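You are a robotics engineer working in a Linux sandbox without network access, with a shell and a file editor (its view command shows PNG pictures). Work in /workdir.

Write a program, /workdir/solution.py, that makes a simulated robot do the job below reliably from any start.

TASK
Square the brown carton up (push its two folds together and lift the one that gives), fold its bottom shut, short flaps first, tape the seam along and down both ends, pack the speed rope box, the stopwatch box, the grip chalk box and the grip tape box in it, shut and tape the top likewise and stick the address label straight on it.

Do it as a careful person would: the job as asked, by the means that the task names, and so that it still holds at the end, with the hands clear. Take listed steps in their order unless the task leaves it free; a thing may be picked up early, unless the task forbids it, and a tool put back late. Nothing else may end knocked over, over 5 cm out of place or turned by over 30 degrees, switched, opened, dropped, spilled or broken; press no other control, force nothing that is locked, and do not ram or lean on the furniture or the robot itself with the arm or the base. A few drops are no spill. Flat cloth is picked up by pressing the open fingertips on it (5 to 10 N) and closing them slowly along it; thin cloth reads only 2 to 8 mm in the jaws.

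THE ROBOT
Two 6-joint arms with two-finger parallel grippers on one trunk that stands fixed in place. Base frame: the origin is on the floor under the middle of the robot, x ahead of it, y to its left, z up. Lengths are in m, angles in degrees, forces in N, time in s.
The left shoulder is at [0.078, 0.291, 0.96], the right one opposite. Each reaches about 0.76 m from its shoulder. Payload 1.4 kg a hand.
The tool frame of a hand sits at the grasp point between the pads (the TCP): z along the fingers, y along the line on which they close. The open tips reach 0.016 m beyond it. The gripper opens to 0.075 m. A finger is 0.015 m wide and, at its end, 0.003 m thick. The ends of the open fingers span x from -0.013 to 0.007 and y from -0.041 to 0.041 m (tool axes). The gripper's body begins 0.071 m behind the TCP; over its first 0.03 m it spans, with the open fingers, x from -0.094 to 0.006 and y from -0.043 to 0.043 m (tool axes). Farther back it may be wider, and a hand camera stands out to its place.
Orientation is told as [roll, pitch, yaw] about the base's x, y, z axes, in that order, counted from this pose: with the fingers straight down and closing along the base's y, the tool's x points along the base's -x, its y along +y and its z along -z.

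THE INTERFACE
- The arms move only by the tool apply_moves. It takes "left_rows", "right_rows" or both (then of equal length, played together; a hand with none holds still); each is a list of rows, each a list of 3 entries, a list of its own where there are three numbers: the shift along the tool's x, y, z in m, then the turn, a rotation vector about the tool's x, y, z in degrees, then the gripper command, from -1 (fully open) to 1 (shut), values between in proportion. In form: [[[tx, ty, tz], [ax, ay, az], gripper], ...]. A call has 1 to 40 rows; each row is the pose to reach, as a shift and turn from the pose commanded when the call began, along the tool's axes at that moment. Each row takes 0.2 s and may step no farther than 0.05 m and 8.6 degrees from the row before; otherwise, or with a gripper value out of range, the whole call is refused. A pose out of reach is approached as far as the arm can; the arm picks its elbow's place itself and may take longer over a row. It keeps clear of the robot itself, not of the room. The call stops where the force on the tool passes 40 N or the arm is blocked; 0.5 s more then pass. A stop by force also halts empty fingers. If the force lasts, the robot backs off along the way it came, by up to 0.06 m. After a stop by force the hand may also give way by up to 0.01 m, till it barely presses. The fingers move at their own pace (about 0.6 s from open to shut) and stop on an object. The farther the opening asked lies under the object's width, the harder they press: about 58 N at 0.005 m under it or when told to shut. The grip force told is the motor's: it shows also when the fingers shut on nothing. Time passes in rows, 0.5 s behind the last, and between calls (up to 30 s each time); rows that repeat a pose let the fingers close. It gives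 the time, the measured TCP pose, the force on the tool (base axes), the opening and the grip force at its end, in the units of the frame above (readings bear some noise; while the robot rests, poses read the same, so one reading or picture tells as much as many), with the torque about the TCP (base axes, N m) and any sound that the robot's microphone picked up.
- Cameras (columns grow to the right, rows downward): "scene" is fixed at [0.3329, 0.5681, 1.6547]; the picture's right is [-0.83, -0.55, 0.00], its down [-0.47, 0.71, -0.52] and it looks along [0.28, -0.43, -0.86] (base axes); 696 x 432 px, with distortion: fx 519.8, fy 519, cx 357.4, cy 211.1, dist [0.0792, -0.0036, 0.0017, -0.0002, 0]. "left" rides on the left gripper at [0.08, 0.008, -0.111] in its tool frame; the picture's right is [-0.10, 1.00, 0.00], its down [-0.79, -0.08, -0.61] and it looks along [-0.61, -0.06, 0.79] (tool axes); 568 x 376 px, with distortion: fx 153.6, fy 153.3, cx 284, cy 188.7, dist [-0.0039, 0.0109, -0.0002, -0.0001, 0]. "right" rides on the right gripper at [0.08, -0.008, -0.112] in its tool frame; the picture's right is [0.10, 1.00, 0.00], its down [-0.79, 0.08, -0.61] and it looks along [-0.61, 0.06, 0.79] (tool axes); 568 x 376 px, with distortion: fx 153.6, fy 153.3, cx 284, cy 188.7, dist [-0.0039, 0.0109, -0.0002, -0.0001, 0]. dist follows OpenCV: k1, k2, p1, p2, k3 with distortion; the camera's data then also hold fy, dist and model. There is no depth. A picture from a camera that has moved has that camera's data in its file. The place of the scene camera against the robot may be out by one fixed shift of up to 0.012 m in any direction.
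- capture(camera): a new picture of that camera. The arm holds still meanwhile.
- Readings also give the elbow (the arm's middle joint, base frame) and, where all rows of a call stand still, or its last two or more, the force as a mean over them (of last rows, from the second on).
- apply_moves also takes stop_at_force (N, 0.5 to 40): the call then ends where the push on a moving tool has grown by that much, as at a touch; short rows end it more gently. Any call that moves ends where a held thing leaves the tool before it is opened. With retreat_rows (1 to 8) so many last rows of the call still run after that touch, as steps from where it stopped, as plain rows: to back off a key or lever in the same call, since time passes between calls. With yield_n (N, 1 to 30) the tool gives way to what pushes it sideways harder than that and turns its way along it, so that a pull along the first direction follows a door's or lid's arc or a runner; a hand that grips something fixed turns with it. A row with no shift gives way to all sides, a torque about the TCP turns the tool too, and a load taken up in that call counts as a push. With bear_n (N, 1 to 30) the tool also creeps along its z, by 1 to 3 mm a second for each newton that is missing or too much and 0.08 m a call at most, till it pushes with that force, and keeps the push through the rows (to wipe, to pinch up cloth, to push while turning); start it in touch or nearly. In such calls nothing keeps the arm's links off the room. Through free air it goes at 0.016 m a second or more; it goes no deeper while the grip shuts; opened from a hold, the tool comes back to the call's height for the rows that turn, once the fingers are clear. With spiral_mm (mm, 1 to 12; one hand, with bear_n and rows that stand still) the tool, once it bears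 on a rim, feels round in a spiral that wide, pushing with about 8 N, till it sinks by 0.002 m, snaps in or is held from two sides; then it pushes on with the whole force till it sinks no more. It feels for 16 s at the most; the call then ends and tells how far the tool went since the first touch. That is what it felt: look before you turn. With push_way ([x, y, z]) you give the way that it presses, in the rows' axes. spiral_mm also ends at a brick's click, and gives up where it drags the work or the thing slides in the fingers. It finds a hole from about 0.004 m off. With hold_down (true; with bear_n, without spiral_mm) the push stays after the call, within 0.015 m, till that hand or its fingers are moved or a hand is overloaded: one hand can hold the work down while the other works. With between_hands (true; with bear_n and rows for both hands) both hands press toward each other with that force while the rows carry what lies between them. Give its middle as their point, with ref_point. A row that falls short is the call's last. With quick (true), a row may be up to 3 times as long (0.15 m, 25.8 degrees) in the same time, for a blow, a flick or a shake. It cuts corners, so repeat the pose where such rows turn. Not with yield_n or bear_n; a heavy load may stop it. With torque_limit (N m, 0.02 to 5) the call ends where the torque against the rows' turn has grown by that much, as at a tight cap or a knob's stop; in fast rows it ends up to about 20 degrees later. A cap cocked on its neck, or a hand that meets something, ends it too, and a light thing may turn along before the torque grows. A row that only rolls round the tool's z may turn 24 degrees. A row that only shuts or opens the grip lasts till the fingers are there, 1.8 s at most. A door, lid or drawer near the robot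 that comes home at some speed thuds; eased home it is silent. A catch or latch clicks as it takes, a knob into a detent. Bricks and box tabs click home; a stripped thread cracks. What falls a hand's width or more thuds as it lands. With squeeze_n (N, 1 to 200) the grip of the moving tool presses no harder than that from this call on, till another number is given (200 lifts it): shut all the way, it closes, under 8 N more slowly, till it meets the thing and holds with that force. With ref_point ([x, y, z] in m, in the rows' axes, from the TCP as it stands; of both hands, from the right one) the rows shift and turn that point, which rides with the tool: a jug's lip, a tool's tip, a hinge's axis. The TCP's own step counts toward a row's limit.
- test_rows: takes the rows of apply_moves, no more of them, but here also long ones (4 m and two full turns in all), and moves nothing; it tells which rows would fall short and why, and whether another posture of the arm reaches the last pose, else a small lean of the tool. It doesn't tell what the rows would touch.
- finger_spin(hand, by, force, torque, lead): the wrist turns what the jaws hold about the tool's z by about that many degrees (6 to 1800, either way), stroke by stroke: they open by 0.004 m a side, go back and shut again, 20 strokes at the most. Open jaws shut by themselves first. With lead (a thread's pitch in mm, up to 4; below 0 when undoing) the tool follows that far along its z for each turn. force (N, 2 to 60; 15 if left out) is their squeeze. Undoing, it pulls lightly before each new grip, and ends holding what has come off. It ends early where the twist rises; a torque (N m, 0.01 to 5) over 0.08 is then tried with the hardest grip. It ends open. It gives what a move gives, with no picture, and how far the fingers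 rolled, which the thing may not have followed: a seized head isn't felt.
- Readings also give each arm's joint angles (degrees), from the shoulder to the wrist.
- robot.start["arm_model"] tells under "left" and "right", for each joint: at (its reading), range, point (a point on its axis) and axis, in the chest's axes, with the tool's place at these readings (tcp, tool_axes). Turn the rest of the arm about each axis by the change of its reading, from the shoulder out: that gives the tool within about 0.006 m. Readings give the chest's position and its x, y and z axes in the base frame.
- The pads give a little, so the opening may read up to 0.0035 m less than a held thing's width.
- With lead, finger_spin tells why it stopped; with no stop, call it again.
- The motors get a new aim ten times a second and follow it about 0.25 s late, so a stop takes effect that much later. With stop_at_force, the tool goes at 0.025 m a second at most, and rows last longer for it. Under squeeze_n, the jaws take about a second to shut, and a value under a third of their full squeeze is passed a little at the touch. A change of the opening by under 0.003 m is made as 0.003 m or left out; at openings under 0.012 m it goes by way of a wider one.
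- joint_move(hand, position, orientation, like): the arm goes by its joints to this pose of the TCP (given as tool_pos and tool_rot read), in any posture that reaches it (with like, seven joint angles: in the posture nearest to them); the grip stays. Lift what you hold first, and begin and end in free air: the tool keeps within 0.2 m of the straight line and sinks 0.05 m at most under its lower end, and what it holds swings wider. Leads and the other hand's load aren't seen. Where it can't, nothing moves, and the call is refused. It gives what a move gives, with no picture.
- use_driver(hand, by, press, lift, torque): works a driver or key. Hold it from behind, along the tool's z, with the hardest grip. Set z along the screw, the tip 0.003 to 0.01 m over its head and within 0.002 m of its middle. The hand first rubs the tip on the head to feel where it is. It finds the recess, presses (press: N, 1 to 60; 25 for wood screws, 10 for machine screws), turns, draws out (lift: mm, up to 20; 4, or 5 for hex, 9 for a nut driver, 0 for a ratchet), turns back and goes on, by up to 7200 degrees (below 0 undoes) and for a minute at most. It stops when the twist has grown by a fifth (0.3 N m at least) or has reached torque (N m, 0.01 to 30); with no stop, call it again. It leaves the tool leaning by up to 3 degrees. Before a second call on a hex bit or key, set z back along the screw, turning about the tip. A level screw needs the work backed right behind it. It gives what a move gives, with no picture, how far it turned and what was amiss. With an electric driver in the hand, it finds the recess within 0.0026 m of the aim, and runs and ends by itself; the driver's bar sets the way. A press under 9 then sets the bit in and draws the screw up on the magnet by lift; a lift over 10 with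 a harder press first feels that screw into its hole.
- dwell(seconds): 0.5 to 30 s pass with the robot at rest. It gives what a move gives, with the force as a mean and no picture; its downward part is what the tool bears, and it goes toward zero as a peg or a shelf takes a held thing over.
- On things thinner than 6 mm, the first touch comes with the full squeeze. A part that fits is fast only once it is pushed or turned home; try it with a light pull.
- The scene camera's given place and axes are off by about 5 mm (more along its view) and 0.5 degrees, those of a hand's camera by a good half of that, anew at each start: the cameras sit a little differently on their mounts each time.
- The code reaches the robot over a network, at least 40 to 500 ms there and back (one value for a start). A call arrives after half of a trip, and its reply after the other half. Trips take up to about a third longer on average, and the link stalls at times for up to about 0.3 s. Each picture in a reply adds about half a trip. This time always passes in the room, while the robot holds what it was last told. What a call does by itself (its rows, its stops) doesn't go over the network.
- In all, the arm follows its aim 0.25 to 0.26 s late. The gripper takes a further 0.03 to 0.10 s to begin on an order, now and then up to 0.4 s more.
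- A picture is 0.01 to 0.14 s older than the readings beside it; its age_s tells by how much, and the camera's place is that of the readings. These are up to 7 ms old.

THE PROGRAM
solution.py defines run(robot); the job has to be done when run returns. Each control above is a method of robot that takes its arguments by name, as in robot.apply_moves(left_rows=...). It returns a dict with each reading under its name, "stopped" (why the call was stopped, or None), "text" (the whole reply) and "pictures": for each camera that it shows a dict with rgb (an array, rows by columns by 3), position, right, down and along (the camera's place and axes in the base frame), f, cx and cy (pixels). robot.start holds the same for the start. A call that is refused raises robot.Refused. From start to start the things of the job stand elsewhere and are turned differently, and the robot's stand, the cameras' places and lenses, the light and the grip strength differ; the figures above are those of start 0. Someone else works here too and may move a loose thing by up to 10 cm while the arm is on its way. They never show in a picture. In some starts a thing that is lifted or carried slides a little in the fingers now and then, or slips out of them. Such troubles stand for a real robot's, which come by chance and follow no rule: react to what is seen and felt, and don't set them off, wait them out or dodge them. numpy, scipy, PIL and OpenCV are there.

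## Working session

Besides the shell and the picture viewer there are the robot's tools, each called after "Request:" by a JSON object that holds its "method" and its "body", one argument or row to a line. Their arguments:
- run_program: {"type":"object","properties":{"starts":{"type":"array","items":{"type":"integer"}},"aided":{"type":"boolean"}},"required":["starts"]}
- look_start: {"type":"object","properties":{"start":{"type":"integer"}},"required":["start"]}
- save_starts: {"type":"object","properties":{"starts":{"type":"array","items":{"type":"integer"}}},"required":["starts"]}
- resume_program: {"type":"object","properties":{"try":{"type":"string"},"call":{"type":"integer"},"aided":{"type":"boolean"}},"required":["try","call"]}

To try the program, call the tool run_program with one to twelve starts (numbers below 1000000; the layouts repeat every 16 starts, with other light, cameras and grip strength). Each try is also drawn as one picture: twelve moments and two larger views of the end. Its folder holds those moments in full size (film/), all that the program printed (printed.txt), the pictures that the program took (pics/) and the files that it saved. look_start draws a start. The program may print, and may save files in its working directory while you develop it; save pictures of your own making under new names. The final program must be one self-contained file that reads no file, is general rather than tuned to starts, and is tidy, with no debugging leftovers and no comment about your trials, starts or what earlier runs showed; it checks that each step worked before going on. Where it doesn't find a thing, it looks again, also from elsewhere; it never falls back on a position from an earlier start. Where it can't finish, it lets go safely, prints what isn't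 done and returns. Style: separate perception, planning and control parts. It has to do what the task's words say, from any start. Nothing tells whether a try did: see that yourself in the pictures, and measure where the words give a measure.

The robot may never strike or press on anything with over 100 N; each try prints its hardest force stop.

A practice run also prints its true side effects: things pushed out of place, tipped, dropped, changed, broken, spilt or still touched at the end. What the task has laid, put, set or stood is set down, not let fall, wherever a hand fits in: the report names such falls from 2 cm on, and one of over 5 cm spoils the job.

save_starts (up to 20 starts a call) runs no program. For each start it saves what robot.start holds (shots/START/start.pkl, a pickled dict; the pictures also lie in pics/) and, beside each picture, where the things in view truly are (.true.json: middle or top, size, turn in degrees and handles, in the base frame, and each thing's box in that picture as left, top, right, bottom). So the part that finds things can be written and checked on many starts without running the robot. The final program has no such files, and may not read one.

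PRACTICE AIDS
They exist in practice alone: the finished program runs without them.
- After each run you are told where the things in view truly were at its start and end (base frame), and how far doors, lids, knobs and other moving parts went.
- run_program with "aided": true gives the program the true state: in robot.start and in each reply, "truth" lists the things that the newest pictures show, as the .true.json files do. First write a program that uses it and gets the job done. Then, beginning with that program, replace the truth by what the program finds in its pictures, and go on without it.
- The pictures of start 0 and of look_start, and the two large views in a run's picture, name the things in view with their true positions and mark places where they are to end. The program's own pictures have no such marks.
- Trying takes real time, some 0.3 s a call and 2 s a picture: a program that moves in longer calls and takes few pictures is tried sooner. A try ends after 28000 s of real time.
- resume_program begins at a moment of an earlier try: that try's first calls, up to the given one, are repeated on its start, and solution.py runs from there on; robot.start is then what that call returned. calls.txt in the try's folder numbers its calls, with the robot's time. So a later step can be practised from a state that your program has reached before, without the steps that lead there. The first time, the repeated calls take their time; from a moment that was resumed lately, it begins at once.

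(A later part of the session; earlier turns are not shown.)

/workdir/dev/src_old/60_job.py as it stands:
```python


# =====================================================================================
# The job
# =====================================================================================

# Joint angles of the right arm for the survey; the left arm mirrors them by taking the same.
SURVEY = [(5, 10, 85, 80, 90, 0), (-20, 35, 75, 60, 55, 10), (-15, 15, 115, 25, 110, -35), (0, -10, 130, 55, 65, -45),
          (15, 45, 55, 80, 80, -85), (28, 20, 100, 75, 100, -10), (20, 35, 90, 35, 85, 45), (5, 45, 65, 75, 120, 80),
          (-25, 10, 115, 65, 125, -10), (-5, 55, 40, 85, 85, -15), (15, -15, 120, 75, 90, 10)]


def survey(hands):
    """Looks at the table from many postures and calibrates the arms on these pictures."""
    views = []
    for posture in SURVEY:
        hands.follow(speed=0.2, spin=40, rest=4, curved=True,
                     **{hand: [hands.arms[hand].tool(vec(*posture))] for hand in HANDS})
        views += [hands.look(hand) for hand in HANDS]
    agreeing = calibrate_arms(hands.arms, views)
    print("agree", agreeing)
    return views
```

```bash
cd /workdir/dev; cat src/30_control.py src/35_worker.py
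```

```text
# =====================================================================================
# Control: motion of the two hands
# =====================================================================================

class Hands:
    """Moves the hands along paths of true poses, making up for the joints' offsets, give and friction."""

    FRICTION, LOAD_FRICTION = vec(0.45, 0.33, 0.3, 0.75, 0.7, 0.75), 0.17
    STIFFNESS = np.radians(vec(80, 80, 80, 10, 10, 10))

    def __init__(self, robot):
        self.robot, self.reading, self.heard = robot, robot.start, []
        self.arms = {hand: Arm(hand) for hand in HANDS}
        self.sent = {hand: self.read_pose(hand) for hand in HANDS}
        self.jaws = {hand: WIDE for hand in HANDS}
        self.load = {hand: None for hand in HANDS}
        self.aim, self.lead, self.trim, self.push = {}, {}, {}, {}
        for hand, arm in self.arms.items():
            arm.mount = arm.nominal_mount = self.sent[hand].inverse() @ Camera(robot.start["pictures"][hand]).pose
            self.aim_at_rest(hand)

    # ---- readings

    def call(self, control, **arguments):
        reply = getattr(self.robot, control)(**arguments)
        if "left_tool_pos" in reply:
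            self.reading = reply
        self.heard += [word for line in re.findall(r"heard: (.*)", reply["text"]) for word in re.findall(r"\w+", line)]
        return reply

    def read_pose(self, hand):
        return Pose(self.reading[hand + "_tool_pos"], from_rpy(*self.reading[hand + "_tool_rot"]))

    def readings(self, hand):
        return np.delete(np.array(self.reading[hand + "_joint angles"], float), 2)

    def opening(self, hand):
        return self.reading[hand + "_width"]

    def torques(self, hand, angles, wrench):
        """The joints' torques that exert this wrench and bear what the hand carries."""
        arm = self.arms[hand]
        if self.load[hand]:
            weight, centre = self.load[hand]
            wrench = wrench + weight * np.r_[Z, np.cross(arm.tool(angles).R @ centre, Z)]
        return arm.jacobian(angles).T @ wrench

    def angles(self, hand):
        """The joints' true angles."""
        arm = self.arms[hand]
        angles = self.readings(hand) + arm.offsets
        return angles - arm.FLEX * (arm.weight(angles) + self.torques(hand, angles, self.push[hand]))

    def pose(self, hand):
        """Where the tool truly is."""
        return self.arms[hand].tool(self.angles(hand))

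    def target(self, hand):
        """Where the tool was last told to be."""
        return self.arms[hand].tool(self.aim[hand])

    def lag(self, hand):
        """By how much the fingertips fall short of their target."""
        return self.target(hand).at(TIP) - self.pose(hand).at(TIP)

    def exerted(self, hand):
        """The force that the tool exerts, from how far the joints are held back."""
        arm, angles = self.arms[hand], self.angles(hand)
        told = Arm(hand).solve(self.sent[hand]) - self.lead[hand] - self.trim[hand]
        torque = self.STIFFNESS * (told - self.readings(hand)) - self.torques(hand, angles, np.zeros(6))
        J = arm.jacobian(angles)
        at_tip = J[:3] + np.cross(J[3:].T, arm.tool(angles).R @ TIP).T
        weight = 1 / (self.STIFFNESS * self.FRICTION + self.LOAD_FRICTION * abs(arm.weight(angles)))
        return np.linalg.lstsq(at_tip.T * weight[:, None], torque * weight, rcond=None)[0]

    def picture(self, hand):
        """A view from a hand's camera, with the robot's own parts marked in it."""
        view, arm, other = View(self.call("capture", camera=hand)["pictures"][hand], hand), self.arms[hand], OTHER[hand]
        view.angles, view.pose = self.angles(hand) - arm.offsets, self.pose(hand) @ arm.mount
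        view.hidden = gripper_mask(view, arm, self.opening(hand))
        own = arm_balls(arm, self.angles(hand), self.opening(hand))[-11:]
        view.mark_robot(np.vstack([own, arm_balls(self.arms[other], self.angles(other), self.opening(other))]))
        return view

    # ---- motion

    def aim_at_rest(self, hand):
        self.lead[hand], self.trim[hand], self.push[hand] = np.zeros((3, 6))
        self.aim[hand] = self.angles(hand)

    def order(self, hand, angles, wrench):
        """The readings to ask for, friction aside, to stand at these angles with this wrench; and the friction there."""
        arm, torques = self.arms[hand], self.torques(hand, angles, wrench)
        borne = arm.weight(angles) + torques
        return (angles - arm.offsets + arm.FLEX * borne + torques / self.STIFFNESS,
                self.FRICTION + self.LOAD_FRICTION * abs(borne) / self.STIFFNESS)

    def play(self, tracks, rest=1, **options):
        """Plays tracks of (angles, jaws, wrench), one entry a row, for one hand or both together."""
        rows = {}
        for hand, track in tracks.items():
            arm, lead, trim = self.arms[hand], self.lead[hand], self.trim[hand]
            last, rows[hand] = self.order(hand, self.aim[hand], self.push[hand])[0], []
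            for angles, jaws, wrench in track + track[-1:] * rest:
                order, friction = self.order(hand, angles, wrench)
                lead = np.clip(lead + 6 * (order - last), -friction, friction)
                trim, last = trim * np.exp(-abs(order - last) / 12), order
                rows[hand].append((arm.nominal(np.clip(order + lead + trim, arm.LOW + 0.3, arm.HIGH - 0.3)), jaws))
            self.aim[hand], self.lead[hand], self.trim[hand], self.push[hand] = angles, lead, trim, wrench
        steps, last = [], {hand: self.sent[hand] for hand in tracks}
        for row in zip(*rows.values()):
            gaps = np.array([last[hand].gap(pose) for hand, (pose, _) in zip(tracks, row)])
            parts = int((gaps / (0.048, 8.3)).max()) + 1
            steps += [{hand: (last[hand].blend(pose, k / parts), jaws) for hand, (pose, jaws) in zip(tracks, row)}
                      for k in range(1, parts + 1)]
            last = {hand: pose for hand, (pose, _) in zip(tracks, row)}
        for begin in range(0, len(steps), 40):
            self.send(steps[begin:begin + 40], options)

    def send(self, steps, options):
        arguments = {}
        for hand in steps[0]:
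            back = self.sent[hand].inverse()
            moves = [(back @ step[hand][0], step[hand][1]) for step in steps]
            arguments[hand + "_rows"] = [[move.p.tolist(), rotvec(move.R).tolist(), float(np.clip(1 - 2 * jaws / WIDE, -1, 1))]
                                         for move, jaws in moves]
            self.sent[hand], self.jaws[hand] = steps[-1][hand]
        reply = self.call("apply_moves", **arguments, **options)
        if reply["stopped"] or "out of reach" in reply["text"]:
            for hand in HANDS:
                self.resync(hand)
            raise Failed(reply["stopped"] or "a pose was out of reach")

    def resync(self, hand):
        """Makes the commanded pose known again after a call that ended early."""
        pose = self.read_pose(hand)
        with contextlib.suppress(self.robot.Refused):
            self.call("joint_move", hand=hand, position=pose.p.tolist(), orientation=to_rpy(pose.R).tolist(),
                      like=list(self.reading[hand + "_joint angles"]))
        self.sent[hand] = pose
        self.aim_at_rest(hand)

    def follow(self, speed=0.12, spin=30.0, rest=1, curved=False, options=None, **paths):
        """Moves through waypoints (poses or Ways), given per hand; both hands keep in step.

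        Legs are straight, or with `curved` straight in joint space."""
        tracks = {hand: [] for hand in paths}
        state = {hand: (self.target(hand), self.aim[hand], self.jaws[hand], self.push[hand]) for hand in paths}
        for ways in zip(*paths.values()):
            goal, count = {}, 1
            for hand, way in zip(paths, ways):
                way = way if isinstance(way, Way) else Way(way)
                before, angles_before, jaws, wrench_before = state[hand]
                pose = way.pose_for(self.arms[hand]) if way.pose else before
                angles = self.reach(hand, pose) if way.pose else angles_before
                wrench = wrench_before if way.push is None else np.r_[way.push, np.cross(pose.R @ way.at, way.push)]
                goal[hand] = (pose, angles, jaws if way.jaws is None else way.jaws, wrench)
                distance, angle = before.gap(pose)
                seconds = max(distance / speed, angle / spin, abs(angles - angles_before).max() / (1.5 * spin),
                              np.linalg.norm((wrench - wrench_before)[:3]) / 12)
                count = max(count, int(np.ceil(seconds / 0.2 - 1e-3)))
            for hand in paths:
                (a, qa, _, wa), (b, qb, jaws, wb) = state[hand], goal[hand]
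                tracks[hand] += [(qa + t * (qb - qa) if curved or a is b else self.reach(hand, a.blend(b, t)),
                                  jaws, wa + t * (wb - wa)) for t in np.arange(1, count + 1) / count]
            state = goal
        self.play(tracks, rest, **(options or {}))

    def reach(self, hand, pose):
        angles = self.arms[hand].solve(pose)
        if self.arms[hand].margin(angles) < -4:
            raise Failed(f"the {hand} hand cannot reach {np.round(pose.p, 3).tolist()}")
        return angles

    def move(self, hand, *waypoints, **settings):
        self.follow(**{hand: waypoints}, **settings)

    def together(self, *moments, **settings):
        """Moves through moments, each of which gives the waypoints of the hands by name."""
        self.follow(**{hand: [moment[hand] for moment in moments] for hand in moments[0]}, **settings)

    def shift(self, hand, by, **settings):
        self.move(hand, self.arms[hand].eased(self.target(hand) + by), **settings)

    def settle(self, *hands):
        """In free air, trims away what the hands fall short of their targets."""
        for _ in range(3):
            off = [hand for hand in hands if np.linalg.norm(self.lag(hand)) > 0.0015]
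            if not off:
                return
            for hand in off:
                self.trim[hand] = np.clip(self.trim[hand] + self.aim[hand] - self.angles(hand), -2, 2)
            self.follow(**{hand: [Way()] for hand in off})

    def set_jaws(self, hand, *openings):
        self.move(hand, *[Way(jaws=opening) for opening in openings], rest=3)

    def grip(self, hand, squeeze):
        """Shuts the jaws with this force and returns the opening at which they stopped."""
        self.move(hand, Way(jaws=SHUT), rest=6, options={"squeeze_n": squeeze})
        return self.opening(hand)


# =====================================================================================
# Control: going about, looking, taking and setting down
# =====================================================================================

# Joint angles for the survey, the same for both arms.
SURVEY = [(5, 10, 85, 80, 90, 0), (-20, 35, 75, 60, 55, 10), (-15, 15, 115, 25, 110, -35), (0, -10, 130, 55, 65, -45),
          (15, 45, 55, 80, 80, -85), (28, 20, 100, 75, 100, -10), (20, 35, 90, 35, 85, 45), (5, 45, 65, 75, 120, 80),
          (-25, 10, 115, 65, 125, -10), (-5, 55, 40, 85, 85, -15), (15, -15, 120, 75, 90, 10), (-15, 10, 85, 65, 90, 0)]


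class Cargo:
    """A thing in the jaws, in the tool's frame, with the opening that it gave and the place that it was taken from."""

    def __init__(self, name, origin, grasp, width):
        self.name, self.origin, self.width = name, origin, width
        self.thing = origin.but(pose=grasp.inverse())

    @property
    def grasp(self):
        return self.thing.pose.inverse()


class Worker:
    """Joins eyes, plans and hands, and keeps what is known of the things."""

    def __init__(self, robot):
        self.hands, self.things = Hands(robot), {}
        self.planner = Planner(self.hands.arms, self.things)
        self.cargo, self.pinching, self.first_seen, self.packed = {}, set(), {}, {}
        self.lens, self.neutral = {}, {}

    @property
    def carton(self):
        return self.things["carton"]

    def idle(self, hand):
        return hand not in self.cargo and hand not in self.pinching and not self.hands.push[hand].any()

    def until(self, done, act, what, tries=3):
        """Acts until it is seen to be done; picks itself up after mishaps."""
        for _ in range(tries):
            if done():
                return
            try:
                act()
            except Failed as mishap:
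                print(f"While trying to {what}: {mishap}")
                self.recover()
        if not done():
            raise Failed(f"could not {what}")

    def recover(self):
        """Takes the hands off everything but what they still carry, and looks at the carton anew."""
        for hand in HANDS:
            if hand in self.cargo and not self.holds(hand):
                self.release(hand, self.cargo[hand].origin.put(*self.hands.pose(hand).p[:2], self.cargo[hand].origin.pose.yaw))
            with contextlib.suppress(Failed):
                self.back_off(hand)
        self.look("carton", *self.carton.likely_upsets(), flaps=self.carton.loose_flaps())

    def back_off(self, hand):
        hands = self.hands
        hands.move(hand, Way(push=FREE))
        if hand not in self.cargo:
            hands.load[hand] = None
            self.pinching.discard(hand)
            if hands.opening(hand) > 0.001:
                hands.set_jaws(hand, min(WIDE, hands.opening(hand) + 0.012))
        tool = hands.target(hand)
        if tool.p[2] < 0.98:
            hands.move(hand, Way(tool) + (0.05 * Z - 0.03 * tool.R[:, 2]), speed=0.06)

    # ---- free motion

    def limbs(self):
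        hands = self.hands
        return {hand: Limb(hands.arms[hand], hands.aim[hand], hands.jaws[hand] if hand not in self.cargo else self.cargo[hand].width,
                           thing_balls(self.cargo[hand].thing) if hand in self.cargo else NOTHING) for hand in HANDS}

    def go(self, **ways):
        """Takes the hands through free air to these waypoints; an idle hand makes room."""
        hands = self.hands
        goals = {hand: hands.reach(hand, way.pose_for(hands.arms[hand])) for hand, way in ways.items()}
        plan, slack = self.planner.routes(self.limbs(), goals)
        for hand in set(HANDS) - set(ways):
            if slack < 0 and self.idle(hand):
                plan, slack = max((plan, slack), self.planner.routes(self.limbs(), {hand: PARK, **goals}), key=lambda option: option[1])
        if slack < -0.035:
            raise Failed("there is no free way for the hands")
        for hand, postures in plan:
            path = [Way(hands.arms[hand].tool(posture), push=FREE) for posture in postures]
            jaws = ways[hand].jaws if hand in ways and hand not in self.cargo else None
            hands.move(hand, *path, Way(jaws=jaws), curved=True, speed=0.12 if hand in self.cargo else 0.2, spin=40, rest=2)

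    def take_posture(self, **postures):
        self.go(**{hand: Way(self.hands.arms[hand].tool(posture)) for hand, posture in postures.items()})

    def park(self, *hands):
        self.take_posture(**dict.fromkeys(hands, PARK))

    # ---- looking

    def survey(self):
        """Looks at the table from many postures, calibrates the arms and finds all things."""
        hands, views = self.hands, []
        for posture in SURVEY:
            hands.follow(speed=0.2, spin=40, rest=4, curved=True, **{hand: [hands.arms[hand].tool(vec(*posture))] for hand in HANDS})
            views += [hands.picture(hand) for hand in HANDS]
        self.stock(views)

    def stock(self, views):
        for view in views:
            self.lens[view.name] = copy.copy(view)
            self.lens[view.name].clear_to = np.where(view.hidden, 0, 9).astype(np.float32)
        for hand in HANDS:
            self.neutral[hand] = np.median(np.vstack([view.table_tints() for view in views if view.name == hand]), 0)
        for view in views:
            view.balance(self.neutral[view.name])
        self.things.update(take_stock(self.hands.arms, views))
        for hand in HANDS:
            self.hands.aim_at_rest(hand)
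        self.first_seen = dict(self.things)

    def picture(self, hand):
        view = self.hands.picture(hand)
        view.balance(self.neutral[hand])
        return view

    def view(self, hand, points, hiding, earlier=()):
        """A picture of these points; an idle hand first goes where it sees them well, and otherwise than the earlier views."""
        if self.idle(hand):
            limbs = self.limbs()
            posture = self.planner.lookout(limbs[hand], limbs[OTHER[hand]], self.lens[hand], points, hiding, [v.pose.p for v in earlier])
            if posture is not limbs[hand].angles:
                self.take_posture(**{hand: posture})
        return self.picture(hand)

    def in_sight(self, name):
        """All other things that may hide the named one."""
        return self.planner.others(name) + [cargo.thing.but(pose=self.hands.pose(hand) @ cargo.thing.pose)
                                            for hand, cargo in self.cargo.items() if cargo.name != name]

    def look(self, name, *guesses, hands=HANDS, views=(), flaps=()):
        """Finds a thing anew, at one of the guesses or around the first, and looks again from elsewhere until it has."""
        guesses, views = guesses or (self.things[name],), list(views)
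        self.things[name] = guesses[0]
        for extent, turns in ((0.12, 30), (0.12, 30), (0.2, 90), (0.35, 180)):
            known = self.in_sight(name)
            for hand in hands if not views or extent > 0.12 else ():
                views.append(self.view(hand, guesses[0].corners(), hulls(known), views))
            found = self.identify(name, guesses, views, known, extent, turns, flaps)
            if found:
                self.things[name] = found
                return found
            views, hands = (views, HANDS) if extent > 0.12 else ([], hands)
        raise Failed(f"the {name} is nowhere to be seen")

    def identify(self, name, guesses, views, known, extent, turns, flaps):
        found = recognise(guesses, views, known, extent, turns)
        return fit_carton(found, views, known, flaps) if found and name == "carton" else found

    def confirm(self, name, *hands):
        """Makes sure, from where the hands are about to take hold, that the thing has not been moved."""
        before, poses = self.things[name], [self.hands.target(hand) for hand in hands]
        found = self.look(name, hands=hands, views=[self.picture(hand) for hand in hands])
        distance, angle = found.pose.gap(before.pose)
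        if distance > 0.015 or angle > 10:
            raise Failed(f"the {name} has been moved")
        if any(pose.gap(self.hands.target(hand))[0] > 0.001 for hand, pose in zip(hands, poses)):
            self.go(**{hand: Way(pose) for hand, pose in zip(hands, poses)})
        return found

    def check_cargo(self, hand, views):
        """Takes over how the thing lies in the jaws, and returns the grasp."""
        cargo = self.cargo[hand]
        found = fit_in_hand(cargo.thing, self.hands.pose(hand), views, hulls(self.in_sight(cargo.name)))
        if not self.holds(hand):
            raise Failed(f"the {cargo.name} has slipped out of the fingers")
        if found.support > found.SUPPORT:
            cargo.thing = found
        return cargo.grasp

    def sees_tape(self):
        self.look("carton", flaps={1: (40, 90), 3: (40, 90)})
        return min(self.carton.upper[1::2]) > 75

    def look_inside(self, name):
        box = self.things.pop(name)
        self.things[name] = None
        self.packed[name] = box

    def finish(self):
        self.park(*HANDS)

    # ---- taking and setting down

    def holds(self, hand):
        return self.hands.opening(hand) > 0.5 * self.cargo[hand].width

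    def descend(self, hand, pose, back):
        """Brings the hand exactly to a pose, from this far back."""
        hands = self.hands
        hands.move(hand, Way(pose) + back, rest=2)
        hands.settle(hand)
        hands.move(hand, pose, speed=0.05, rest=2)
        if np.linalg.norm(hands.lag(hand)) > 0.009:
            raise Failed("the fingers met something")

    def pick(self, hand, name, grasp, width, squeeze, back=Z):
        """Takes hold of a thing; the grasp is a waypoint in its frame."""
        self.go(**{hand: Way(self.things[name].pose @ grasp.pose, grasp.jaws) + 0.09 * back})
        thing = self.confirm(name, hand)
        self.descend(hand, thing.pose @ grasp.pose, 0.04 * back)
        opening = self.hands.grip(hand, squeeze)
        if not width - 0.005 < opening < width + 0.012:
            raise Failed(f"the fingers did not get hold of the {name}")
        self.cargo[hand], self.things[name] = Cargo(name, thing, grasp.pose, opening), None
        self.hands.load[hand] = thing.WEIGHT, grasp.pose.local(thing.CENTRE_OF_MASS)

    def release(self, hand, thing):
        self.things[self.cargo.pop(hand).name], self.hands.load[hand] = thing, None

    def set_down(self, hand, thing, jaws):
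        """Lowers what the hand holds from just above this place, lets go of it and rises."""
        hands, pose = self.hands, thing.pose @ self.cargo[hand].grasp
        hands.move(hand, pose + 0.002 * Z, speed=0.05, rest=2)
        self.release(hand, thing)
        hands.move(hand, pose, Way(jaws=jaws), rest=4)
        hands.move(hand, Way(pose) + 0.07 * Z)

    def carry(self, hand, thing, jaws):
        """Carries what the hand holds to this place, low over the table, and sets it down."""
        self.hands.shift(hand, 0.03 * Z)
        self.go(**{hand: Way(thing.pose @ self.cargo[hand].grasp) + 0.03 * Z})
        self.set_down(hand, thing, jaws)

    def pinch(self, hand, pose_on, back, jaws=0.05, squeeze=30):
        """Takes hold of a flap at pose_on(carton)."""
        self.go(**{hand: Way(pose_on(self.carton), jaws) + back})
        self.hands.move(hand, pose_on(self.carton), speed=0.06, rest=2)
        self.close_on_flap(hand, squeeze)

    def close_on_flap(self, hand, squeeze):
        self.pinching.add(hand)
        if not 0.001 < self.hands.grip(hand, squeeze) < 0.01:
            raise Failed("the fingers did not get hold of the flap")

    def unpinch(self, hand, away, openings=(0.015, 0.03)):
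        self.hands.move(hand, *[Way(jaws=opening, push=FREE) for opening in openings], rest=2)
        self.pinching.discard(hand)
        self.hands.shift(hand, away, speed=0.08)
```

```bash
cd /workdir/dev; sed -n 1,340p src/40_skills.py
```

```text
# =====================================================================================
# The job: moving the carton about
# =====================================================================================

UPSIDE_DOWN, UPRIGHT = MAT + 0.124, MAT + 0.05
SHUT_FLAPS = dict.fromkeys(range(4), 90)


def mat_front(worker):
    return worker.things["mat"].pose.p[0] - MAT_SIZE[0] / 2


def mat_right(worker):
    return worker.things["mat"].pose.p[1] - MAT_SIZE[1] / 2


def bring(worker, wish, needs, move, turns=(0,), content=0.8):
    """Moves the carton, by move(worker, goal), until it stands about as well for needs(carton) as it can."""
    planner = worker.planner
    if planner.merit("carton", worker.carton, needs) > content:
        return
    goal = planner.station("carton", wish, needs, turns)
    best = planner.merit("carton", goal, needs)

    def there():
        distance, angle = worker.carton.pose.gap(goal.pose)
        return distance < 0.008 and angle < 3 or distance < 0.03 and angle < 7 and planner.merit("carton", worker.carton, needs) > best - 0.25

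    try:
        worker.until(there, lambda: move(worker, goal), "move the carton", 5)
    except Failed:
        if planner.merit("carton", worker.carton, needs) < min(0, best - 0.5):
            raise


def glide_poses(worker, goal):
    """The carton's poses, closely spaced, on a free way to its goal."""
    path = [worker.carton.pose] + worker.planner.glide("carton", worker.carton, goal)[0]
    return [a.blend(b, t) for a, b in zip(path, path[1:]) for t in np.linspace(0, 1, 2 + int(a.gap(b)[1] / 6))[1:]]


def drag_flat(worker, goal):
    """Slides the flat carton under two fingertips, through 30 degrees at the most."""
    hands, start = worker.hands, worker.carton.pose
    poses = [pose for pose in glide_poses(worker, goal) if start.gap(pose)[1] < 31]
    across = rz(wrap(start.yaw - poses[-1].yaw) / 2) @ Y
    spots = {hand: start.local(start.p + 0.003 * Z - 0.085 * side * across) for hand, side in SIDE.items()}

    def pressing(pose, before=None):
        pulls = {hand: pose.at(spot) - (before or pose).at(spot) for hand, spot in spots.items()}
        return {hand: fingertip_on(hand, pose.at(spots[hand]), 2.2 * pull / (np.linalg.norm(pull) + 0.001) - 4 * Z)
                for hand, pull in pulls.items()}

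    worker.go(**shifted(pressing(start), 0.09 * Z))
    worker.confirm("carton", *HANDS)
    hands.together(shifted(pressing(start), 0.01 * Z), pressing(start), speed=0.06, rest=2)
    for before, pose in zip([start] + poses, poses):
        hands.together(pressing(before.blend(pose, 0.1), before), pressing(pose, before), speed=0.05, rest=0)
    hands.together(pressing(poses[-1]), shifted(pressing(poses[-1]), FREE), shifted(pressing(poses[-1]), 0.09 * Z), speed=0.08)
    worker.look("carton", worker.carton.but(pose=poses[-1]), worker.carton)


def tow(worker, goal, hand, pose_on, weight):
    """Draws the open carton by a flap, and takes some of its weight off the mat."""
    hands, carton = worker.hands, worker.carton
    if hand not in worker.pinching:
        worker.pinch(hand, pose_on, 0.06 * Z, squeeze=50 if weight > Carton.WEIGHT else 30)
    worker.park(OTHER[hand])
    grasp, poses = carton.pose.inverse() @ hands.target(hand), glide_poses(worker, goal)
    lift = 0.004 * Z * (weight > 0)
    hands.load[hand] = weight, grasp.local(FREE) * (weight <= Carton.WEIGHT)
    hands.move(hand, *[Way(pose @ grasp + lift, push=FREE) for pose in [carton.pose] + poses], speed=0.05, spin=20)
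    hands.load[hand] = None
    hands.move(hand, poses[-1] @ grasp, rest=2)
    worker.things["carton"] = goal
    worker.unpinch(hand, 0.06 * Z)
    worker.look("carton", goal, carton)


def take_by_the_sides(worker, hold):
    """Brings both fingertips to the long walls; hold(force, gap) gives their waypoints."""
    hands = worker.hands
    worker.go(**shifted(hold(0, 0.04), 0.05 * Z))
    hands.together(hold(0, 0.015), speed=0.08)
    hands.together(hold(0, 0), hold(9, 0), speed=0.04, rest=2)


def leave_the_sides(worker, hold):
    worker.hands.load.update(left=None, right=None)
    worker.hands.together(hold(9, 0), hold(5, 0), hold(0, 0), hold(0, 0.03), speed=0.035)
    worker.hands.together(shifted(hold(0, 0.05), 0.06 * Z))


def side_hold(carton, force=0.0, gap=0.0):
    return by_the_sides(carton, carton.pose.p, -25, force, gap)


def slide_by_the_sides(worker, goal, weight):
    """Shifts the shut carton between two fingertips."""
    carton, poses = worker.carton, glide_poses(worker, goal)
    take_by_the_sides(worker, functools.partial(side_hold, carton))
    worker.hands.load.update(left=(weight / 2, TIP), right=(weight / 2, TIP))
    worker.hands.together(*[side_hold(carton.but(pose=pose + 0.005 * Z), 9) for pose in [carton.pose] + poses], speed=0.05, spin=20)
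    worker.things["carton"] = goal
    leave_the_sides(worker, functools.partial(side_hold, goal))
    worker.look("carton", goal, carton)


# =====================================================================================
# The job: squaring the carton up and standing it on its head
# =====================================================================================

def squaring_needs(carton):
    squaring, tube = Squaring(carton), carton.sheared(80, 3)
    return [carton, carton.sheared(130, 3)], [squaring.around(carton.shear, 0.012, 0.025), squaring.raising(45), squaring.raising(90),
                                              {"right": squaring.overbending(130)}, {"right": Erecting(tube, tube).approach()[1]}]


def push_folds_together(worker):
    hands, shear = worker.hands, max(2, worker.carton.shear - 2)
    worker.go(**shifted(Squaring(worker.carton).around(shear, 0.011, 0.025), 0.12 * Z))
    carton = worker.confirm("carton", *HANDS)
    squaring = Squaring(carton)
    hands.together(shifted(squaring.around(shear, 0.011, 0.025), 0.02 * Z), rest=3)
    hands.settle(*HANDS)
    hands.together(squaring.around(shear, 0.011, 0.025, -2 * Z), squaring.around(shear, 0, 0.003, -2 * Z), speed=0.03, rest=3)
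    hands.together(squaring.raising(shear), rest=2)
    hands.together(*[squaring.raising(angle) for angle in np.linspace(shear, 90, 24)[1:]], speed=0.04, rest=2)
    hands.move("right", squaring.overbending(102), speed=0.04)
    hands.move("left", Way(push=FREE), squaring.stop(0.06) + 0.07 * Z, squaring.stop(0.16) + 0.18 * Z)
    hands.move("right", *[squaring.overbending(angle) for angle in np.linspace(102, 130, 7)[1:]], speed=0.04, rest=6)
    hands.move("right", *[squaring.fold(angle, gap=0.004) for angle in range(125, 89, -5)], speed=0.04, rest=3)
    hands.shift("right", squaring.floor.R @ vec(0.05, 0, 0.04), speed=0.08)
    worker.look("carton", *carton.sheared(80, 3).likely_upsets())


def creasing_needs(lying, standing):
    erecting = Erecting(lying, standing)
    moments = [{"right": way} for way in erecting.ways()[2::2]]
    for hand, side in SIDE.items():
        holder = Way(side_pinch(standing, OTHER[hand], 2 + side), SHUT)
        moments += [{hand: short_flap_push(standing, hand).way(angle, along=along), OTHER[hand]: holder}
                    for angle, along in ((5, -0.046), (60, -0.02), (140, 0))]
    return [standing, erecting.tilted(33, 1, 0)], moments


def stand_on_its_head(worker):
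    hands, lying = worker.hands, worker.carton
    wish = Carton(Pose((max(0.455, mat_front(worker) + 0.075), -0.06, UPSIDE_DOWN), rz(-90)), lying.shear)
    standing = worker.planner.station("carton", wish, functools.partial(creasing_needs, lying), (0, -8, 8, 16))
    erecting = Erecting(lying, standing)
    worker.park("left")
    worker.go(right=erecting.approach()[0])
    hands.move("right", *erecting.approach()[1:], speed=0.05, rest=2)
    worker.close_on_flap("right", 20)
    hands.load["right"] = 0.7, FREE
    hands.move("right", *erecting.ways(), speed=0.08, rest=2)
    hands.load["right"] = None
    hands.move("right", Way(), rest=2)
    worker.look("carton", standing, lying)


def square_up(worker):
    flat = worker.carton
    bring(worker, flat.varied(0, 0, wrap(-90 - flat.pose.yaw) * 0.7), squaring_needs, drag_flat, (0, -10, 10, -20, 20), 0.5)

    def act():
        (push_folds_together if worker.carton.shear < 68 else stand_on_its_head)(worker)

    worker.until(lambda: worker.carton.stands(), act, "square the carton up", 6)


# =====================================================================================
# The job: folding the flaps
# =====================================================================================

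# The flap's angle, the moment on it, and the fingertip's place along the hinge and out from it.
CREASING = ((5, 0, -0.046, 0.064), (10, 0.15, -0.046, 0.064), (18, 0.25, -0.046, 0.064), (32, 0.22, -0.04, 0.062), (45, 0.22, -0.035, 0.06),
            (60, 0.22, -0.02, 0.058), (90, 0.22, 0, 0.052), (110, 0.25, 0, 0.05), (125, 0.25, 0, 0.05), (140, 0.25, 0, 0.05))


def look_at_flaps(worker, expected):
    """Looks at the carton, whose flaps should now stand at these angles, or else about where they were."""
    carton = worker.carton
    ranges = {wall: (min(angle, carton.upper[wall]) - 10, min(90, max(angle, carton.upper[wall]) + 20)) for wall, angle in expected.items()}
    return worker.look("carton", carton.folded(expected), carton, flaps=ranges)


def swing(hands, pushes, start, goal):
    """Turns flaps step by step, and pushes the harder the more they lag."""
    sign, angles, moments = np.sign(goal - start), dict.fromkeys(pushes, start), dict.fromkeys(pushes, 0.22)
    for _ in range(12):
        pace = min(sign * goal, sign * np.mean(list(angles.values())) + 20)
        ahead = {hand: sign * min(pace, sign * angle + 20) for hand, angle in angles.items()}
        hands.together({hand: push.way(ahead[hand], moments[hand], radius=0.052) for hand, push in pushes.items()}, speed=0.04, rest=2)
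        for hand, push in pushes.items():
            angles[hand] = push.angle(hands.pose(hand), ahead[hand])
            moments[hand] = np.clip(moments[hand] + 0.006 * sign * (ahead[hand] - angles[hand]), 0.1, 0.5)
        if all(sign * (goal - angle) < 4 for angle in angles.values()):
            return


def crease_short_flap(worker, hand):
    """One hand holds the open tube by a long flap; the other overbends a short flap, so that it stays about shut."""
    hands, holder, wall = worker.hands, OTHER[hand], 1 - SIDE[hand]
    if holder not in worker.pinching:
        worker.pinch(holder, lambda carton: side_pinch(carton, holder, 2 + SIDE[hand]), 0.06 * Z, WIDE, 20)
        hands.move(holder, Way(push=-2 * Z))
    if hand in worker.pinching:
        worker.unpinch(hand, 0.06 * Z - 0.02 * SIDE[hand] * Y, (0.015, 0.03, 0.045, 0.06))
        worker.look("carton")
    push = short_flap_push(worker.carton, hand)
    rows = [row for row in CREASING if row[0] > worker.carton.upper[wall] - 12]
    angle, _, along, radius = rows[0]
    worker.go(**{hand: push.way(angle, gap=0.06, radius=0.1 if angle < 30 else radius, along=along)})
    hands.move(hand, push.way(angle, gap=0.015, radius=radius, along=along), speed=0.06)
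    for angle, moment, along, radius in rows + [(angle, 0, 0, 0.052) for angle in (110, 90, 75)]:
        way = push.way(angle, moment, radius=radius, along=along)
        hands.together({hand: way, holder: Way(push=way.push * (-1, -1, 0) - 2 * Z)}, speed=0.045, rest=2 if moment else 0)
    hands.move(hand, push.way(70, gap=0.06))
    look_at_flaps(worker, {wall: 80})


def press_top_short_flaps(worker):
    hands, pushes = worker.hands, top_short_flap_pushes(worker.carton)
    start = min(worker.carton.upper[::2])
    worker.go(**shifted(flaps_pushed(pushes, start, gap=0.025), 0.06 * Z))
    hands.together(flaps_pushed(pushes, start, gap=0.012), speed=0.06, rest=2)
    swing(hands, pushes, start, 128)
    hands.together(*[flaps_pushed(pushes, angle) for angle in (105, 85, 70)], speed=0.05)
    hands.together(flaps_pushed(pushes, 65, gap=0.05))
    look_at_flaps(worker, {0: 74, 2: 74})


def turn_long_flap(worker, wall):
    """The left hand turns a long flap over the short ones; for the first, the right hand holds these down."""
    hands, carton = worker.hands, worker.carton
    along, across = carton.pose.R[:, 0], carton.pose.R[:, 1]
    start, pressed = carton.upper[wall], wall == 1

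    def turned(angle):
        pose = end_pinch(carton, wall, angle)
        return Way(pose, push=-4 * Z * (angle > 0), at=pose.local(carton.pose.at(-0.075, 0, 0.05)))

    worker.pinch("left", lambda _: end_pinch(carton, wall, start), 0.05 * (carton.hinge(wall).R @ rx(-start) @ Z) - 0.03 * along)
    if start < -10:
        hands.move("left", *[turned(angle) for angle in np.linspace(start, 0, 6)[1:]], spin=20, rest=2)
    if pressed:
        worker.things["carton"] = carton.folded({wall: max(start, 0)})
        worker.go(right=presser(carton) + 0.1 * Z)
        hands.move("right", presser(carton) + 0.03 * Z, presser(carton).pushing(-3 * Z), speed=0.06, rest=3)
    for angles in ((5, 10, 20), (30, 40), (50, 60, 68)):
        hands.move("left", *[turned(max(angle, start)) for angle in angles], spin=20, rest=3)
    if pressed:
        hands.move("right", presser(carton) + (0.02 * Z - 0.01 * across), presser(carton) + 0.1 * Z,
                   presser(carton) + (0.1 * Z - 0.15 * across), speed=0.08)
    hands.move("left", turned(38).pushing(FREE), spin=25, rest=2)
    worker.unpinch("left", 0.02 * Z - 0.055 * along, (0.012, 0.025))
    worker.things["carton"] = carton
    look_at_flaps(worker, {wall: 34})


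def press_long_flaps(worker):
    hands, pushes = worker.hands, long_flap_pushes(worker.carton)
    start = min(worker.carton.upper[1::2]) - 3
    worker.go(**shifted(flaps_pushed(pushes, start, gap=0.015), 0.04 * Z))
    hands.together(flaps_pushed(pushes, start, gap=0.012), speed=0.06, rest=2)
    for angle, moment in ((start + 7, 0.1), (max(45, start + 15), 0.25), (60, 0.32), (75, 0.33), (92, 0.4)):
        hands.together(flaps_pushed(pushes, angle, moment), speed=0.04)
    hands.together(flaps_pushed(pushes, 70), flaps_pushed(pushes, 50), speed=0.05)
    hands.together(shifted(flaps_pushed(pushes, 45, gap=0.03), 0.02 * Z))
    look_at_flaps(worker, {1: 48, 3: 48})


def fold_long_flaps(worker):
    for wall in (1, 3):
        worker.until(lambda: worker.carton.upper[wall] > 18, lambda: turn_long_flap(worker, wall), "fold a long flap")
    press_long_flaps(worker)
    worker.until(lambda: min(worker.carton.upper[1::2]) > 36, lambda: press_long_flaps(worker), "press the long flaps down", 2)


def sealing_needs(carton):
    taping, pushes = Taping(carton, GUN_TAPING_GRASP), long_flap_pushes(carton)
    first, second = [Taping.APPROACH[1], Taping.FIRST_HALF[-1]], [Taping.SECOND_HALF[1], Taping.LAST_WALL[-1], Taping.CUT[-1]]
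    moments = taping.moments(second, steadying(carton)) + taping.moments(first, astride(carton, 90))
    moments += [flaps_pushed(pushes, angle) for angle in (28, 92)]
    moments += [{"left": Way(end_pinch(carton, 1, angle), SHUT), "right": presser(carton)} for angle in (0, 68)]
    moments += [{"left": Way(end_pinch(carton, wall, angle), SHUT)} for wall in (1, 3) for angle in (min(0, carton.upper[wall]), 68)]
    guns = [Gun(taping.way(*row).pose @ GUN_TAPING_GRASP.inverse()) for row in (Taping.APPROACH[0], Taping.APPROACH[1], Taping.LEAVE[0])]
    return [carton] + guns, moments


def sealing_place(worker):
    return worker.carton.put(max(0.487, mat_front(worker) + 0.09), -0.065, -33)


def fold_bottom(worker):
    for hand, side in SIDE.items():
        worker.until(lambda: worker.carton.upper[1 - side] > 62, lambda: crease_short_flap(worker, hand), "fold a short flap")

    def pose_on(carton):
        return side_pinch(carton, "left", 3)

    def needs(carton):
        shapes, moments = sealing_needs(carton)
        return shapes, moments + [{"left": Way(pose_on(carton), SHUT)}]

    bring(worker, sealing_place(worker), needs, functools.partial(tow, hand="left", pose_on=pose_on, weight=0), (0, -5, 5, -10, 10), 1)
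    fold_long_flaps(worker)


def fold_top(worker):
    def needs(carton):
        shapes, moments = sealing_needs(carton)
        pushes = top_short_flap_pushes(carton)
        return shapes, moments + [flaps_pushed(pushes, angle) for angle in (0, 128)] + [{"right": Way(towing_pinch(carton), SHUT)}]

    bring(worker, sealing_place(worker), needs, functools.partial(tow, hand="right", pose_on=towing_pinch, weight=2), (0, -5, 5, -10, 10), 1)
    worker.until(lambda: min(worker.carton.upper[::2]) > 50, lambda: press_top_short_flaps(worker), "fold the short flaps")
    fold_long_flaps(worker)


# =====================================================================================
# The job: taping
# =====================================================================================

GUN_JAWS, GUN_HANDLE = 0.06, 0.0217


def take_gun(worker, grasp):
    if "right" not in worker.cargo:
        worker.pick("right", "tape gun", Way(grasp, GUN_JAWS), GUN_HANDLE, 200, -(worker.things["tape gun"].pose @ grasp).R[:, 2])


def put_gun(worker, place):
    worker.carry("right", place, GUN_JAWS)
    worker.look("tape gun", hands=["right"], views=[worker.picture("right")])
```

```bash
cd /workdir/dev; sed -n 340,700p src/40_skills.py; cat src/60_job.py
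```

```text
def shift_gun(worker, place, what):
    def there():
        gun = worker.things["tape gun"]
        return gun is not None and gun.pose.gap(place.pose)[0] < 0.015 and gun.pose.gap(place.pose)[1] < 8

    def act():
        take_gun(worker, GUN_CARRYING_GRASP)
        put_gun(worker, place)

    worker.until(there, act, what, 4)


def gun_needs(gun):
    grasps = (GUN_CARRYING_GRASP, GUN_TAPING_GRASP, GUN_TAPING_GRASP @ Pose(-0.09 * Z))
    return [gun], [{"right": Way(gun.pose @ grasp, GUN_JAWS)} for grasp in grasps]


def lay_gun_ready(worker):
    """Turns the gun on the table, so that the hand can take it the other way round."""
    gun, planner = worker.things["tape gun"], worker.planner
    if planner.merit("tape gun", gun, gun_needs) < 0.5:
        wish = gun.put(max(min(gun.pose.p[0], 0.46), mat_front(worker) + 0.08), min(gun.pose.p[1], mat_right(worker) - 0.14), 58)
        shift_gun(worker, planner.station("tape gun", wish, gun_needs, (0, -6, 6, -12, 12)), "lay the tape gun ready")


def hold_flaps_shut(worker):
    hands, carton = worker.hands, worker.carton
    start = min(np.mean(carton.upper[1::2]), 80) - 3
    worker.go(left=astride(carton, start) + 0.04 * Z)
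    hands.move("left", astride(carton, start) + 0.005 * Z, speed=0.05)
    stages = [(max(angle, start), force) for angle, force in ((55, 5), (65, 9), (75, 12), (85, 14), (90, 16))]
    hands.move("left", *[astride(carton, angle).pushing(-force * Z) for angle, force in stages], speed=0.04, rest=3)
    if hands.lag("left")[2] < -0.012:
        raise Failed("the long flaps did not go down")
    worker.look("carton", carton.folded(SHUT_FLAPS))


def run_gun_along(worker):
    hands, carton = worker.hands, worker.carton
    taping = Taping(carton, worker.check_cargo("right", [worker.picture("right")]))

    def play(rows, holder, force):
        hands.together(*taping.moments(rows, Way(hands.target("left"), holder.jaws), force), speed=0.04, rest=2)

    worker.go(right=taping.way(*Taping.APPROACH[0]))
    taping = Taping(carton, worker.check_cargo("right", [worker.picture("right")]))
    for rows in (Taping.APPROACH, Taping.FIRST_WALL[:1], Taping.FIRST_WALL[1:], Taping.FIRST_HALF):
        play(rows, astride(carton, 90), 16)
    over = Way(hands.target("left"))
    hands.move("left", Way(push=FREE), over + 0.03 * Z, Way(over.pose + 0.04 * Z + 0.03 * carton.pose.R[:, 1], SHUT),
               steadying(carton) + 0.03 * Z, speed=0.08)
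    hands.move("left", steadying(carton), Way(push=-12 * Z), speed=0.05, rest=2)
    for rows in (Taping.SECOND_HALF, Taping.LAST_WALL[:3], Taping.LAST_WALL[3:], Taping.CUT[:1], Taping.CUT[1:], Taping.LEAVE):
        play(rows, steadying(carton), 12)
    hands.move("left", Way(push=FREE), steadying(carton) + 0.06 * Z)


def tape_seam(worker):
    taped = []

    def act():
        if "right" not in worker.cargo:
            lay_gun_ready(worker)
            worker.park("right")
        hold_flaps_shut(worker)
        take_gun(worker, GUN_TAPING_GRASP)
        worker.hands.shift("right", 0.06 * Z, rest=2)
        run_gun_along(worker)
        worker.park("left")
        put_gun(worker, worker.cargo["right"].origin)
        taped.append(worker.sees_tape())

    worker.until(lambda: any(taped), act, "tape the seam")


def return_gun(worker):
    shift_gun(worker, worker.first_seen["tape gun"], "put the tape gun back")


# =====================================================================================
# The job: turning the carton over and packing it
# =====================================================================================

def turned_over(carton):
    """The carton that rests on its shut end, seen from its other end."""
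    return Carton(carton.pose @ Pose(FREE, ry(180)), 180 - carton.shear, lower=(90,) * 4)


def tumbling_needs(carton):
    shapes, moments = [], []
    while carton.pose.R[2, 2] > -0.7:
        tumble = Tumble(carton, carton)
        shapes += [tumble.turned(0), tumble.turned(45)]
        moments += [tumble.hold(angle) for angle in (0, 90)]
        carton = tumble.turned(90)
    upright = turned_over(carton)
    return shapes + [upright.folded({1: -110, 3: -110})], moments + [flaps_pushed(spreading_pushes(upright), angle) for angle in (0, -124)]


def tumbling_place(worker):
    carton = worker.carton
    x, y, _ = vec(max(0.45, mat_front(worker) + 0.075), -0.07, 0) - carton.pose.at(Tumble.CENTRE)
    return carton.varied(x, y, -carton.heading)


def tumble_once(worker):
    hands, carton = worker.hands, worker.carton
    tumble = Tumble(carton, worker.planner.station("carton", tumbling_place(worker), tumbling_needs))
    take_by_the_sides(worker, functools.partial(tumble.hold, 0, 0))
    hands.load.update(left=(0.45, TIP), right=(0.45, TIP))
    hands.together(*[tumble.hold(angle, 0.012) for angle in (0, 10, 20, 30, 40, 50, 60, 70, 80, 85)], speed=0.06, rest=2)
    worker.things["carton"] = tumble.turned(90)
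    leave_the_sides(worker, functools.partial(tumble.hold, 90, 0))
    worker.look("carton", tumble.turned(90), tumble.turned(0), carton)


def spread_long_flaps(worker):
    hands, pushes = worker.hands, spreading_pushes(worker.carton)
    start = max(worker.carton.upper[1::2])
    worker.go(**flaps_pushed(pushes, start, gap=0.002, radius=0.12))
    hands.together(flaps_pushed(pushes, start, gap=0.009, radius=0.08), flaps_pushed(pushes, start, gap=0.009, radius=0.056), speed=0.05)
    swing(hands, pushes, start, -124)
    hands.together(flaps_pushed(pushes, -100, 0.1), flaps_pushed(pushes, -75), flaps_pushed(pushes, -60),
                   flaps_pushed(pushes, -60, gap=0.03, radius=0.07), speed=0.05)
    look_at_flaps(worker, {1: -62, 3: -62})


def turn_over(worker):
    bring(worker, tumbling_place(worker), tumbling_needs, functools.partial(slide_by_the_sides, weight=Carton.WEIGHT), content=1)
    worker.until(lambda: worker.carton.pose.R[2, 2] < -0.9, lambda: tumble_once(worker), "turn the carton over", 5)
    worker.things["carton"] = turned_over(worker.carton)
    worker.until(lambda: max(worker.carton.upper[1::2]) < -45, lambda: spread_long_flaps(worker), "spread the long flaps")


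def box_at(worker, name, x, y, yaw):
    return Box(name, Pose((x, y, MAT + Box.KINDS[name][1][2] / 2), rz(yaw)))


def drag_box(worker, name):
    """Draws a box that is too far to be gripped nearer, with a fingertip on its top."""
    hands, planner, box = worker.hands, worker.planner, worker.things[name]
    options = []
    for hand, arm in hands.arms.items():
        for heading, length in itertools.product(range(0, 360, 20), (0.03, 0.06, 0.1)):
            goal = box.varied(length * cosd(heading), length * sind(heading), 0)
            gain = np.linalg.norm(box.pose.p - arm.base.p) - np.linalg.norm(goal.pose.p - arm.base.p)
            if gain > 0.015:
                options.append((np.linalg.norm(goal.pose.p - arm.base.p), hand, goal))
    for _, hand, goal in sorted(options, key=lambda option: option[0]):
        lean = next((lean for lean in range(30, 51, 2) if hands.arms[hand].reaches(box_drag(box, hands.arms[hand], lean).pose) > 2), None)
        path, room = planner.glide(name, box, goal, worker.things["mat"].but(pose=worker.things["mat"].pose + 0.015 * Z))
        if lean and len(path) == 1 and room > 0.002:
            break
    else:
        raise Failed(f"the {name} is out of reach")
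    worker.go(**{hand: box_drag(box, hands.arms[hand], lean) + 0.07 * Z})
    shift = goal.pose.p - box.pose.p
    touch = box_drag(worker.confirm(name, hand), hands.arms[hand], lean)
    hands.move(hand, touch + 0.01 * Z, touch.pushing(-4 * Z), speed=0.05, rest=2)
    hands.move(hand, Way(push=2.5 * unit(shift) - 4 * Z), touch.pose + shift, Way(push=FREE), speed=0.03)
    hands.move(hand, touch + (shift + 0.07 * Z))
    worker.look(name, goal, box, hands=[hand])


def ferry(worker, name, spot):
    """Moves a box to this spot if one grasp will do for it, and else nearer."""
    planner, box = worker.planner, worker.things[name]
    holds = planner.box_holds(name)
    if not holds:
        return drag_box(worker, name)

    def needs(there):
        return [there], [{hand: Way(there.pose @ grasp.pose, grasp.jaws)}]

    for _, hand, grasp in holds:
        goal = max((spot, spot.varied(0, 0, 180)), key=lambda there: planner.merit(name, there, needs))
        if abs(grasp.pose.R[1, 1]) > 0.999 and planner.merit(name, goal, needs) > 0.4:
            break
    else:
        _, hand, grasp = holds[0]
        base = worker.hands.arms[hand].base.p
        x, y, _ = base + unit((box.pose.p - base) * (1, 1, 0)) * 0.47
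        goal = planner.station(name, box_at(worker, name, x, y, box.pose.yaw), needs, (0, -20, 20), 0.18)
    worker.pick(hand, name, grasp, box.size[1], 25)
    worker.carry(hand, goal, grasp.jaws)
    worker.look(name, hands=[hand], views=[worker.picture(hand)])


def taking_needs(box):
    way = Way(box.pose @ Packing.grasp(box), WIDE)
    return [box], [{"right": way}]


def handing_needs(box):
    shapes, moments = taking_needs(box)
    return shapes, moments + [{"left": Way(box.pose @ box_grasp(box, 0, 0.02, -15), WIDE)}]


def facing_ahead(box):
    return box.put(*box.pose.p[:2], wrap(box.pose.yaw, 180))


def hand_over(worker, name):
    """Brings a box to where the right hand can take it as it is to be packed."""
    planner = worker.planner

    def act():
        wish = box_at(worker, name, max(0.38, mat_front(worker) + 0.05), worker.carton.pose.p[1] + 0.235, 0)
        ferry(worker, name, planner.station(name, wish, handing_needs, (0, 15, 30, -15)))

    worker.until(lambda: worker.things[name] and planner.merit(name, facing_ahead(worker.things[name]), taking_needs) > 0.25, act,
                 f"bring the {name} within reach", 7)


def put_in(worker, name):
    hands = worker.hands
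    if "right" not in worker.cargo:
        hand_over(worker, name)
        box = worker.things[name] = facing_ahead(worker.things[name])
        worker.pick("right", name, Way(Packing.grasp(box), WIDE), box.size[1], 25)
        hands.shift("right", 0.03 * Z)
    box = worker.cargo["right"].thing
    worker.go(right=Packing(worker.carton).descent(box, worker.cargo["right"].grasp)[0])
    views = [worker.picture("right"), worker.view("left", worker.carton.corners(), [])]
    packing = Packing(worker.look("carton", hands=["left"], views=views))
    *above, floor = packing.descent(box, worker.check_cargo("right", views))
    hands.move("right", *above, speed=0.08, rest=2)
    hands.settle("right")
    hands.move("right", floor, speed=0.04, rest=2)
    worker.release("right", box.but(pose=packing.place(box)))
    hands.set_jaws("right", box.size[1] + 0.008)
    if name == Packing.ORDER[0]:
        hands.move("right", *[Way(way.pose, loose=True) for way in above[::-1]], speed=0.08)
        shove_rope(worker, packing)
    else:
        hands.shift("right", 0.025 * Z)
        if name == Packing.ORDER[2]:
            part_boxes(worker, packing)
        hands.move("right", packing.crosswise(-0.012, 0.06), packing.crosswise(-0.012, 0.19))
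    worker.look_inside(name)


def shove_rope(worker, packing):
    ways = packing.shove()
    worker.go(right=ways[0])
    worker.hands.move("right", *ways[1:3], speed=0.06, rest=2)
    worker.hands.move("right", *ways[3:5], speed=0.03, rest=2)
    worker.hands.move("right", ways[5], ways[0])


def part_boxes(worker, packing):
    """Opens the jaws between two boxes, to make room for the last."""
    hands = worker.hands
    hands.move("right", packing.crosswise(-0.022, 0.05, -12, SHUT), rest=3)
    hands.settle("right")
    hands.move("right", packing.crosswise(-0.022, 0.023, -12), speed=0.04, rest=2)
    hands.set_jaws("right", *np.arange(0.015, 0.076, 0.006))
    hands.move("right", Way(jaws=0.05))


def packing_needs(carton):
    packing, moments = Packing(carton), [{"right": Way(towing_pinch(carton), SHUT)}]
    for name in Packing.ORDER[:3]:
        box = Box(name, carton.pose)
        moments += [{"right": packing.descent(box, Packing.grasp(box))[k]} for k in (1, -1)]
    return [carton], moments + [{"right": way} for way in packing.shove()[2:5:2]]


def pack(worker):
    wish = worker.carton.put(max(0.42, mat_front(worker) + 0.06), max(mat_right(worker) + 0.11, -0.26), 0)
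    bring(worker, wish, packing_needs, functools.partial(tow, hand="right", pose_on=towing_pinch, weight=Carton.WEIGHT), (0, 8, -8, 16), 1)
    for name in Packing.ORDER:
        worker.until(lambda: name in worker.packed, lambda: put_in(worker, name), f"pack the {name}", 4)


# =====================================================================================
# The job: the label
# =====================================================================================

def labelling_needs(carton):
    place = label_place(carton)
    return [carton], [{"right": Way(place @ label_grasp(35), SHUT), "left": label_press(place)}, side_hold(carton)]


def take_label(worker):
    hands, grasp = worker.hands, label_grasp(25)
    back = -worker.things["label feeder"].pose.R[:, 0]
    worker.go(right=Way(worker.things["label feeder"].label().pose @ grasp, 0.03) + (0.05 * back + 0.06 * Z))
    label = worker.confirm("label feeder", "right").label()
    worker.descend("right", label.pose @ grasp, 0.04 * back)
    worker.cargo["right"] = Cargo("address label", label, grasp, hands.grip("right", 15))
    hands.move("right", *[label.pose @ grasp + (far * back + high * Z) for far, high in ((0.02, 0.003), (0.05, 0.008), (0.09, 0.02))], speed=0.03)


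def lay_label(worker):
    hands = worker.hands
    if "right" not in worker.cargo:
        take_label(worker)
    tilt = Pose(label_grasp(35).p, label_grasp(35).R) @ label_grasp(25).inverse()
    worker.go(right=Way(label_place(worker.carton) @ tilt @ worker.cargo["right"].grasp) + 0.04 * Z)
    views = [worker.view("left", worker.carton.corners(), []), worker.picture("right")]
    place = label_place(worker.look("carton", hands=["left"], views=views))
    pose = place @ tilt @ worker.check_cargo("right", views) + 0.008 * Z
    worker.go(left=label_press(place) + (0.06 * Z + 0.02 * Y))
    worker.descend("right", pose, 0.025 * Z)
    hands.move("left", label_press(place) + 0.02 * Z, label_press(place), Way(push=-5 * Z), speed=0.05, rest=3)
    worker.release("right", None)
    hands.set_jaws("right", 0.012)
    hands.move("right", pose - 0.03 * place.R[:, 0], speed=0.03)
    hands.shift("right", 0.08 * Z - 0.03 * Y)
    worker.park("right")
    for x, y in ((0, 0), (-0.028, 0.015), (-0.028, -0.015), (0.03, -0.015), (0.03, 0.015)):
        hands.move("left", Way(push=FREE), Way(hands.target("left")) + 0.012 * Z, label_press(place, x, y) + 0.012 * Z,
                   label_press(place, x, y), Way(push=-5 * Z), speed=0.05, rest=2)
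    hands.move("left", Way(push=FREE), label_press(place) + 0.07 * Z)
    worker.things["address label"] = Label(place)
    worker.look("address label")


def stick_label(worker):
    wish = worker.carton.put(worker.carton.pose.p[0], worker.carton.pose.p[1], 0)
    bring(worker, wish, labelling_needs, functools.partial(slide_by_the_sides, weight=5.3), (0, -10, 10, -20, 20), 0.6)
    worker.until(lambda: worker.things.get("address label"), lambda: lay_label(worker), "stick the label on")


# =====================================================================================
# The job as a whole
# =====================================================================================

STEPS = (("finding the things", Worker.survey), ("squaring the carton up", square_up), ("folding the bottom shut", fold_bottom),
         ("taping the bottom", tape_seam), ("turning the carton over", turn_over), ("packing the boxes", pack),
         ("folding the top shut", fold_top), ("taping the top", tape_seam), ("putting the tape gun back", return_gun),
         ("sticking the label on", stick_label))


def run(robot):
    worker = Worker(robot)
    for k, (_, step) in enumerate(STEPS):
        try:
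            step(worker)
        except (Failed, robot.Refused) as trouble:
            print(f"Stopped: {trouble}. Not done: {', '.join(what for what, _ in STEPS[k:])}.")
            break
    worker.finish()
```

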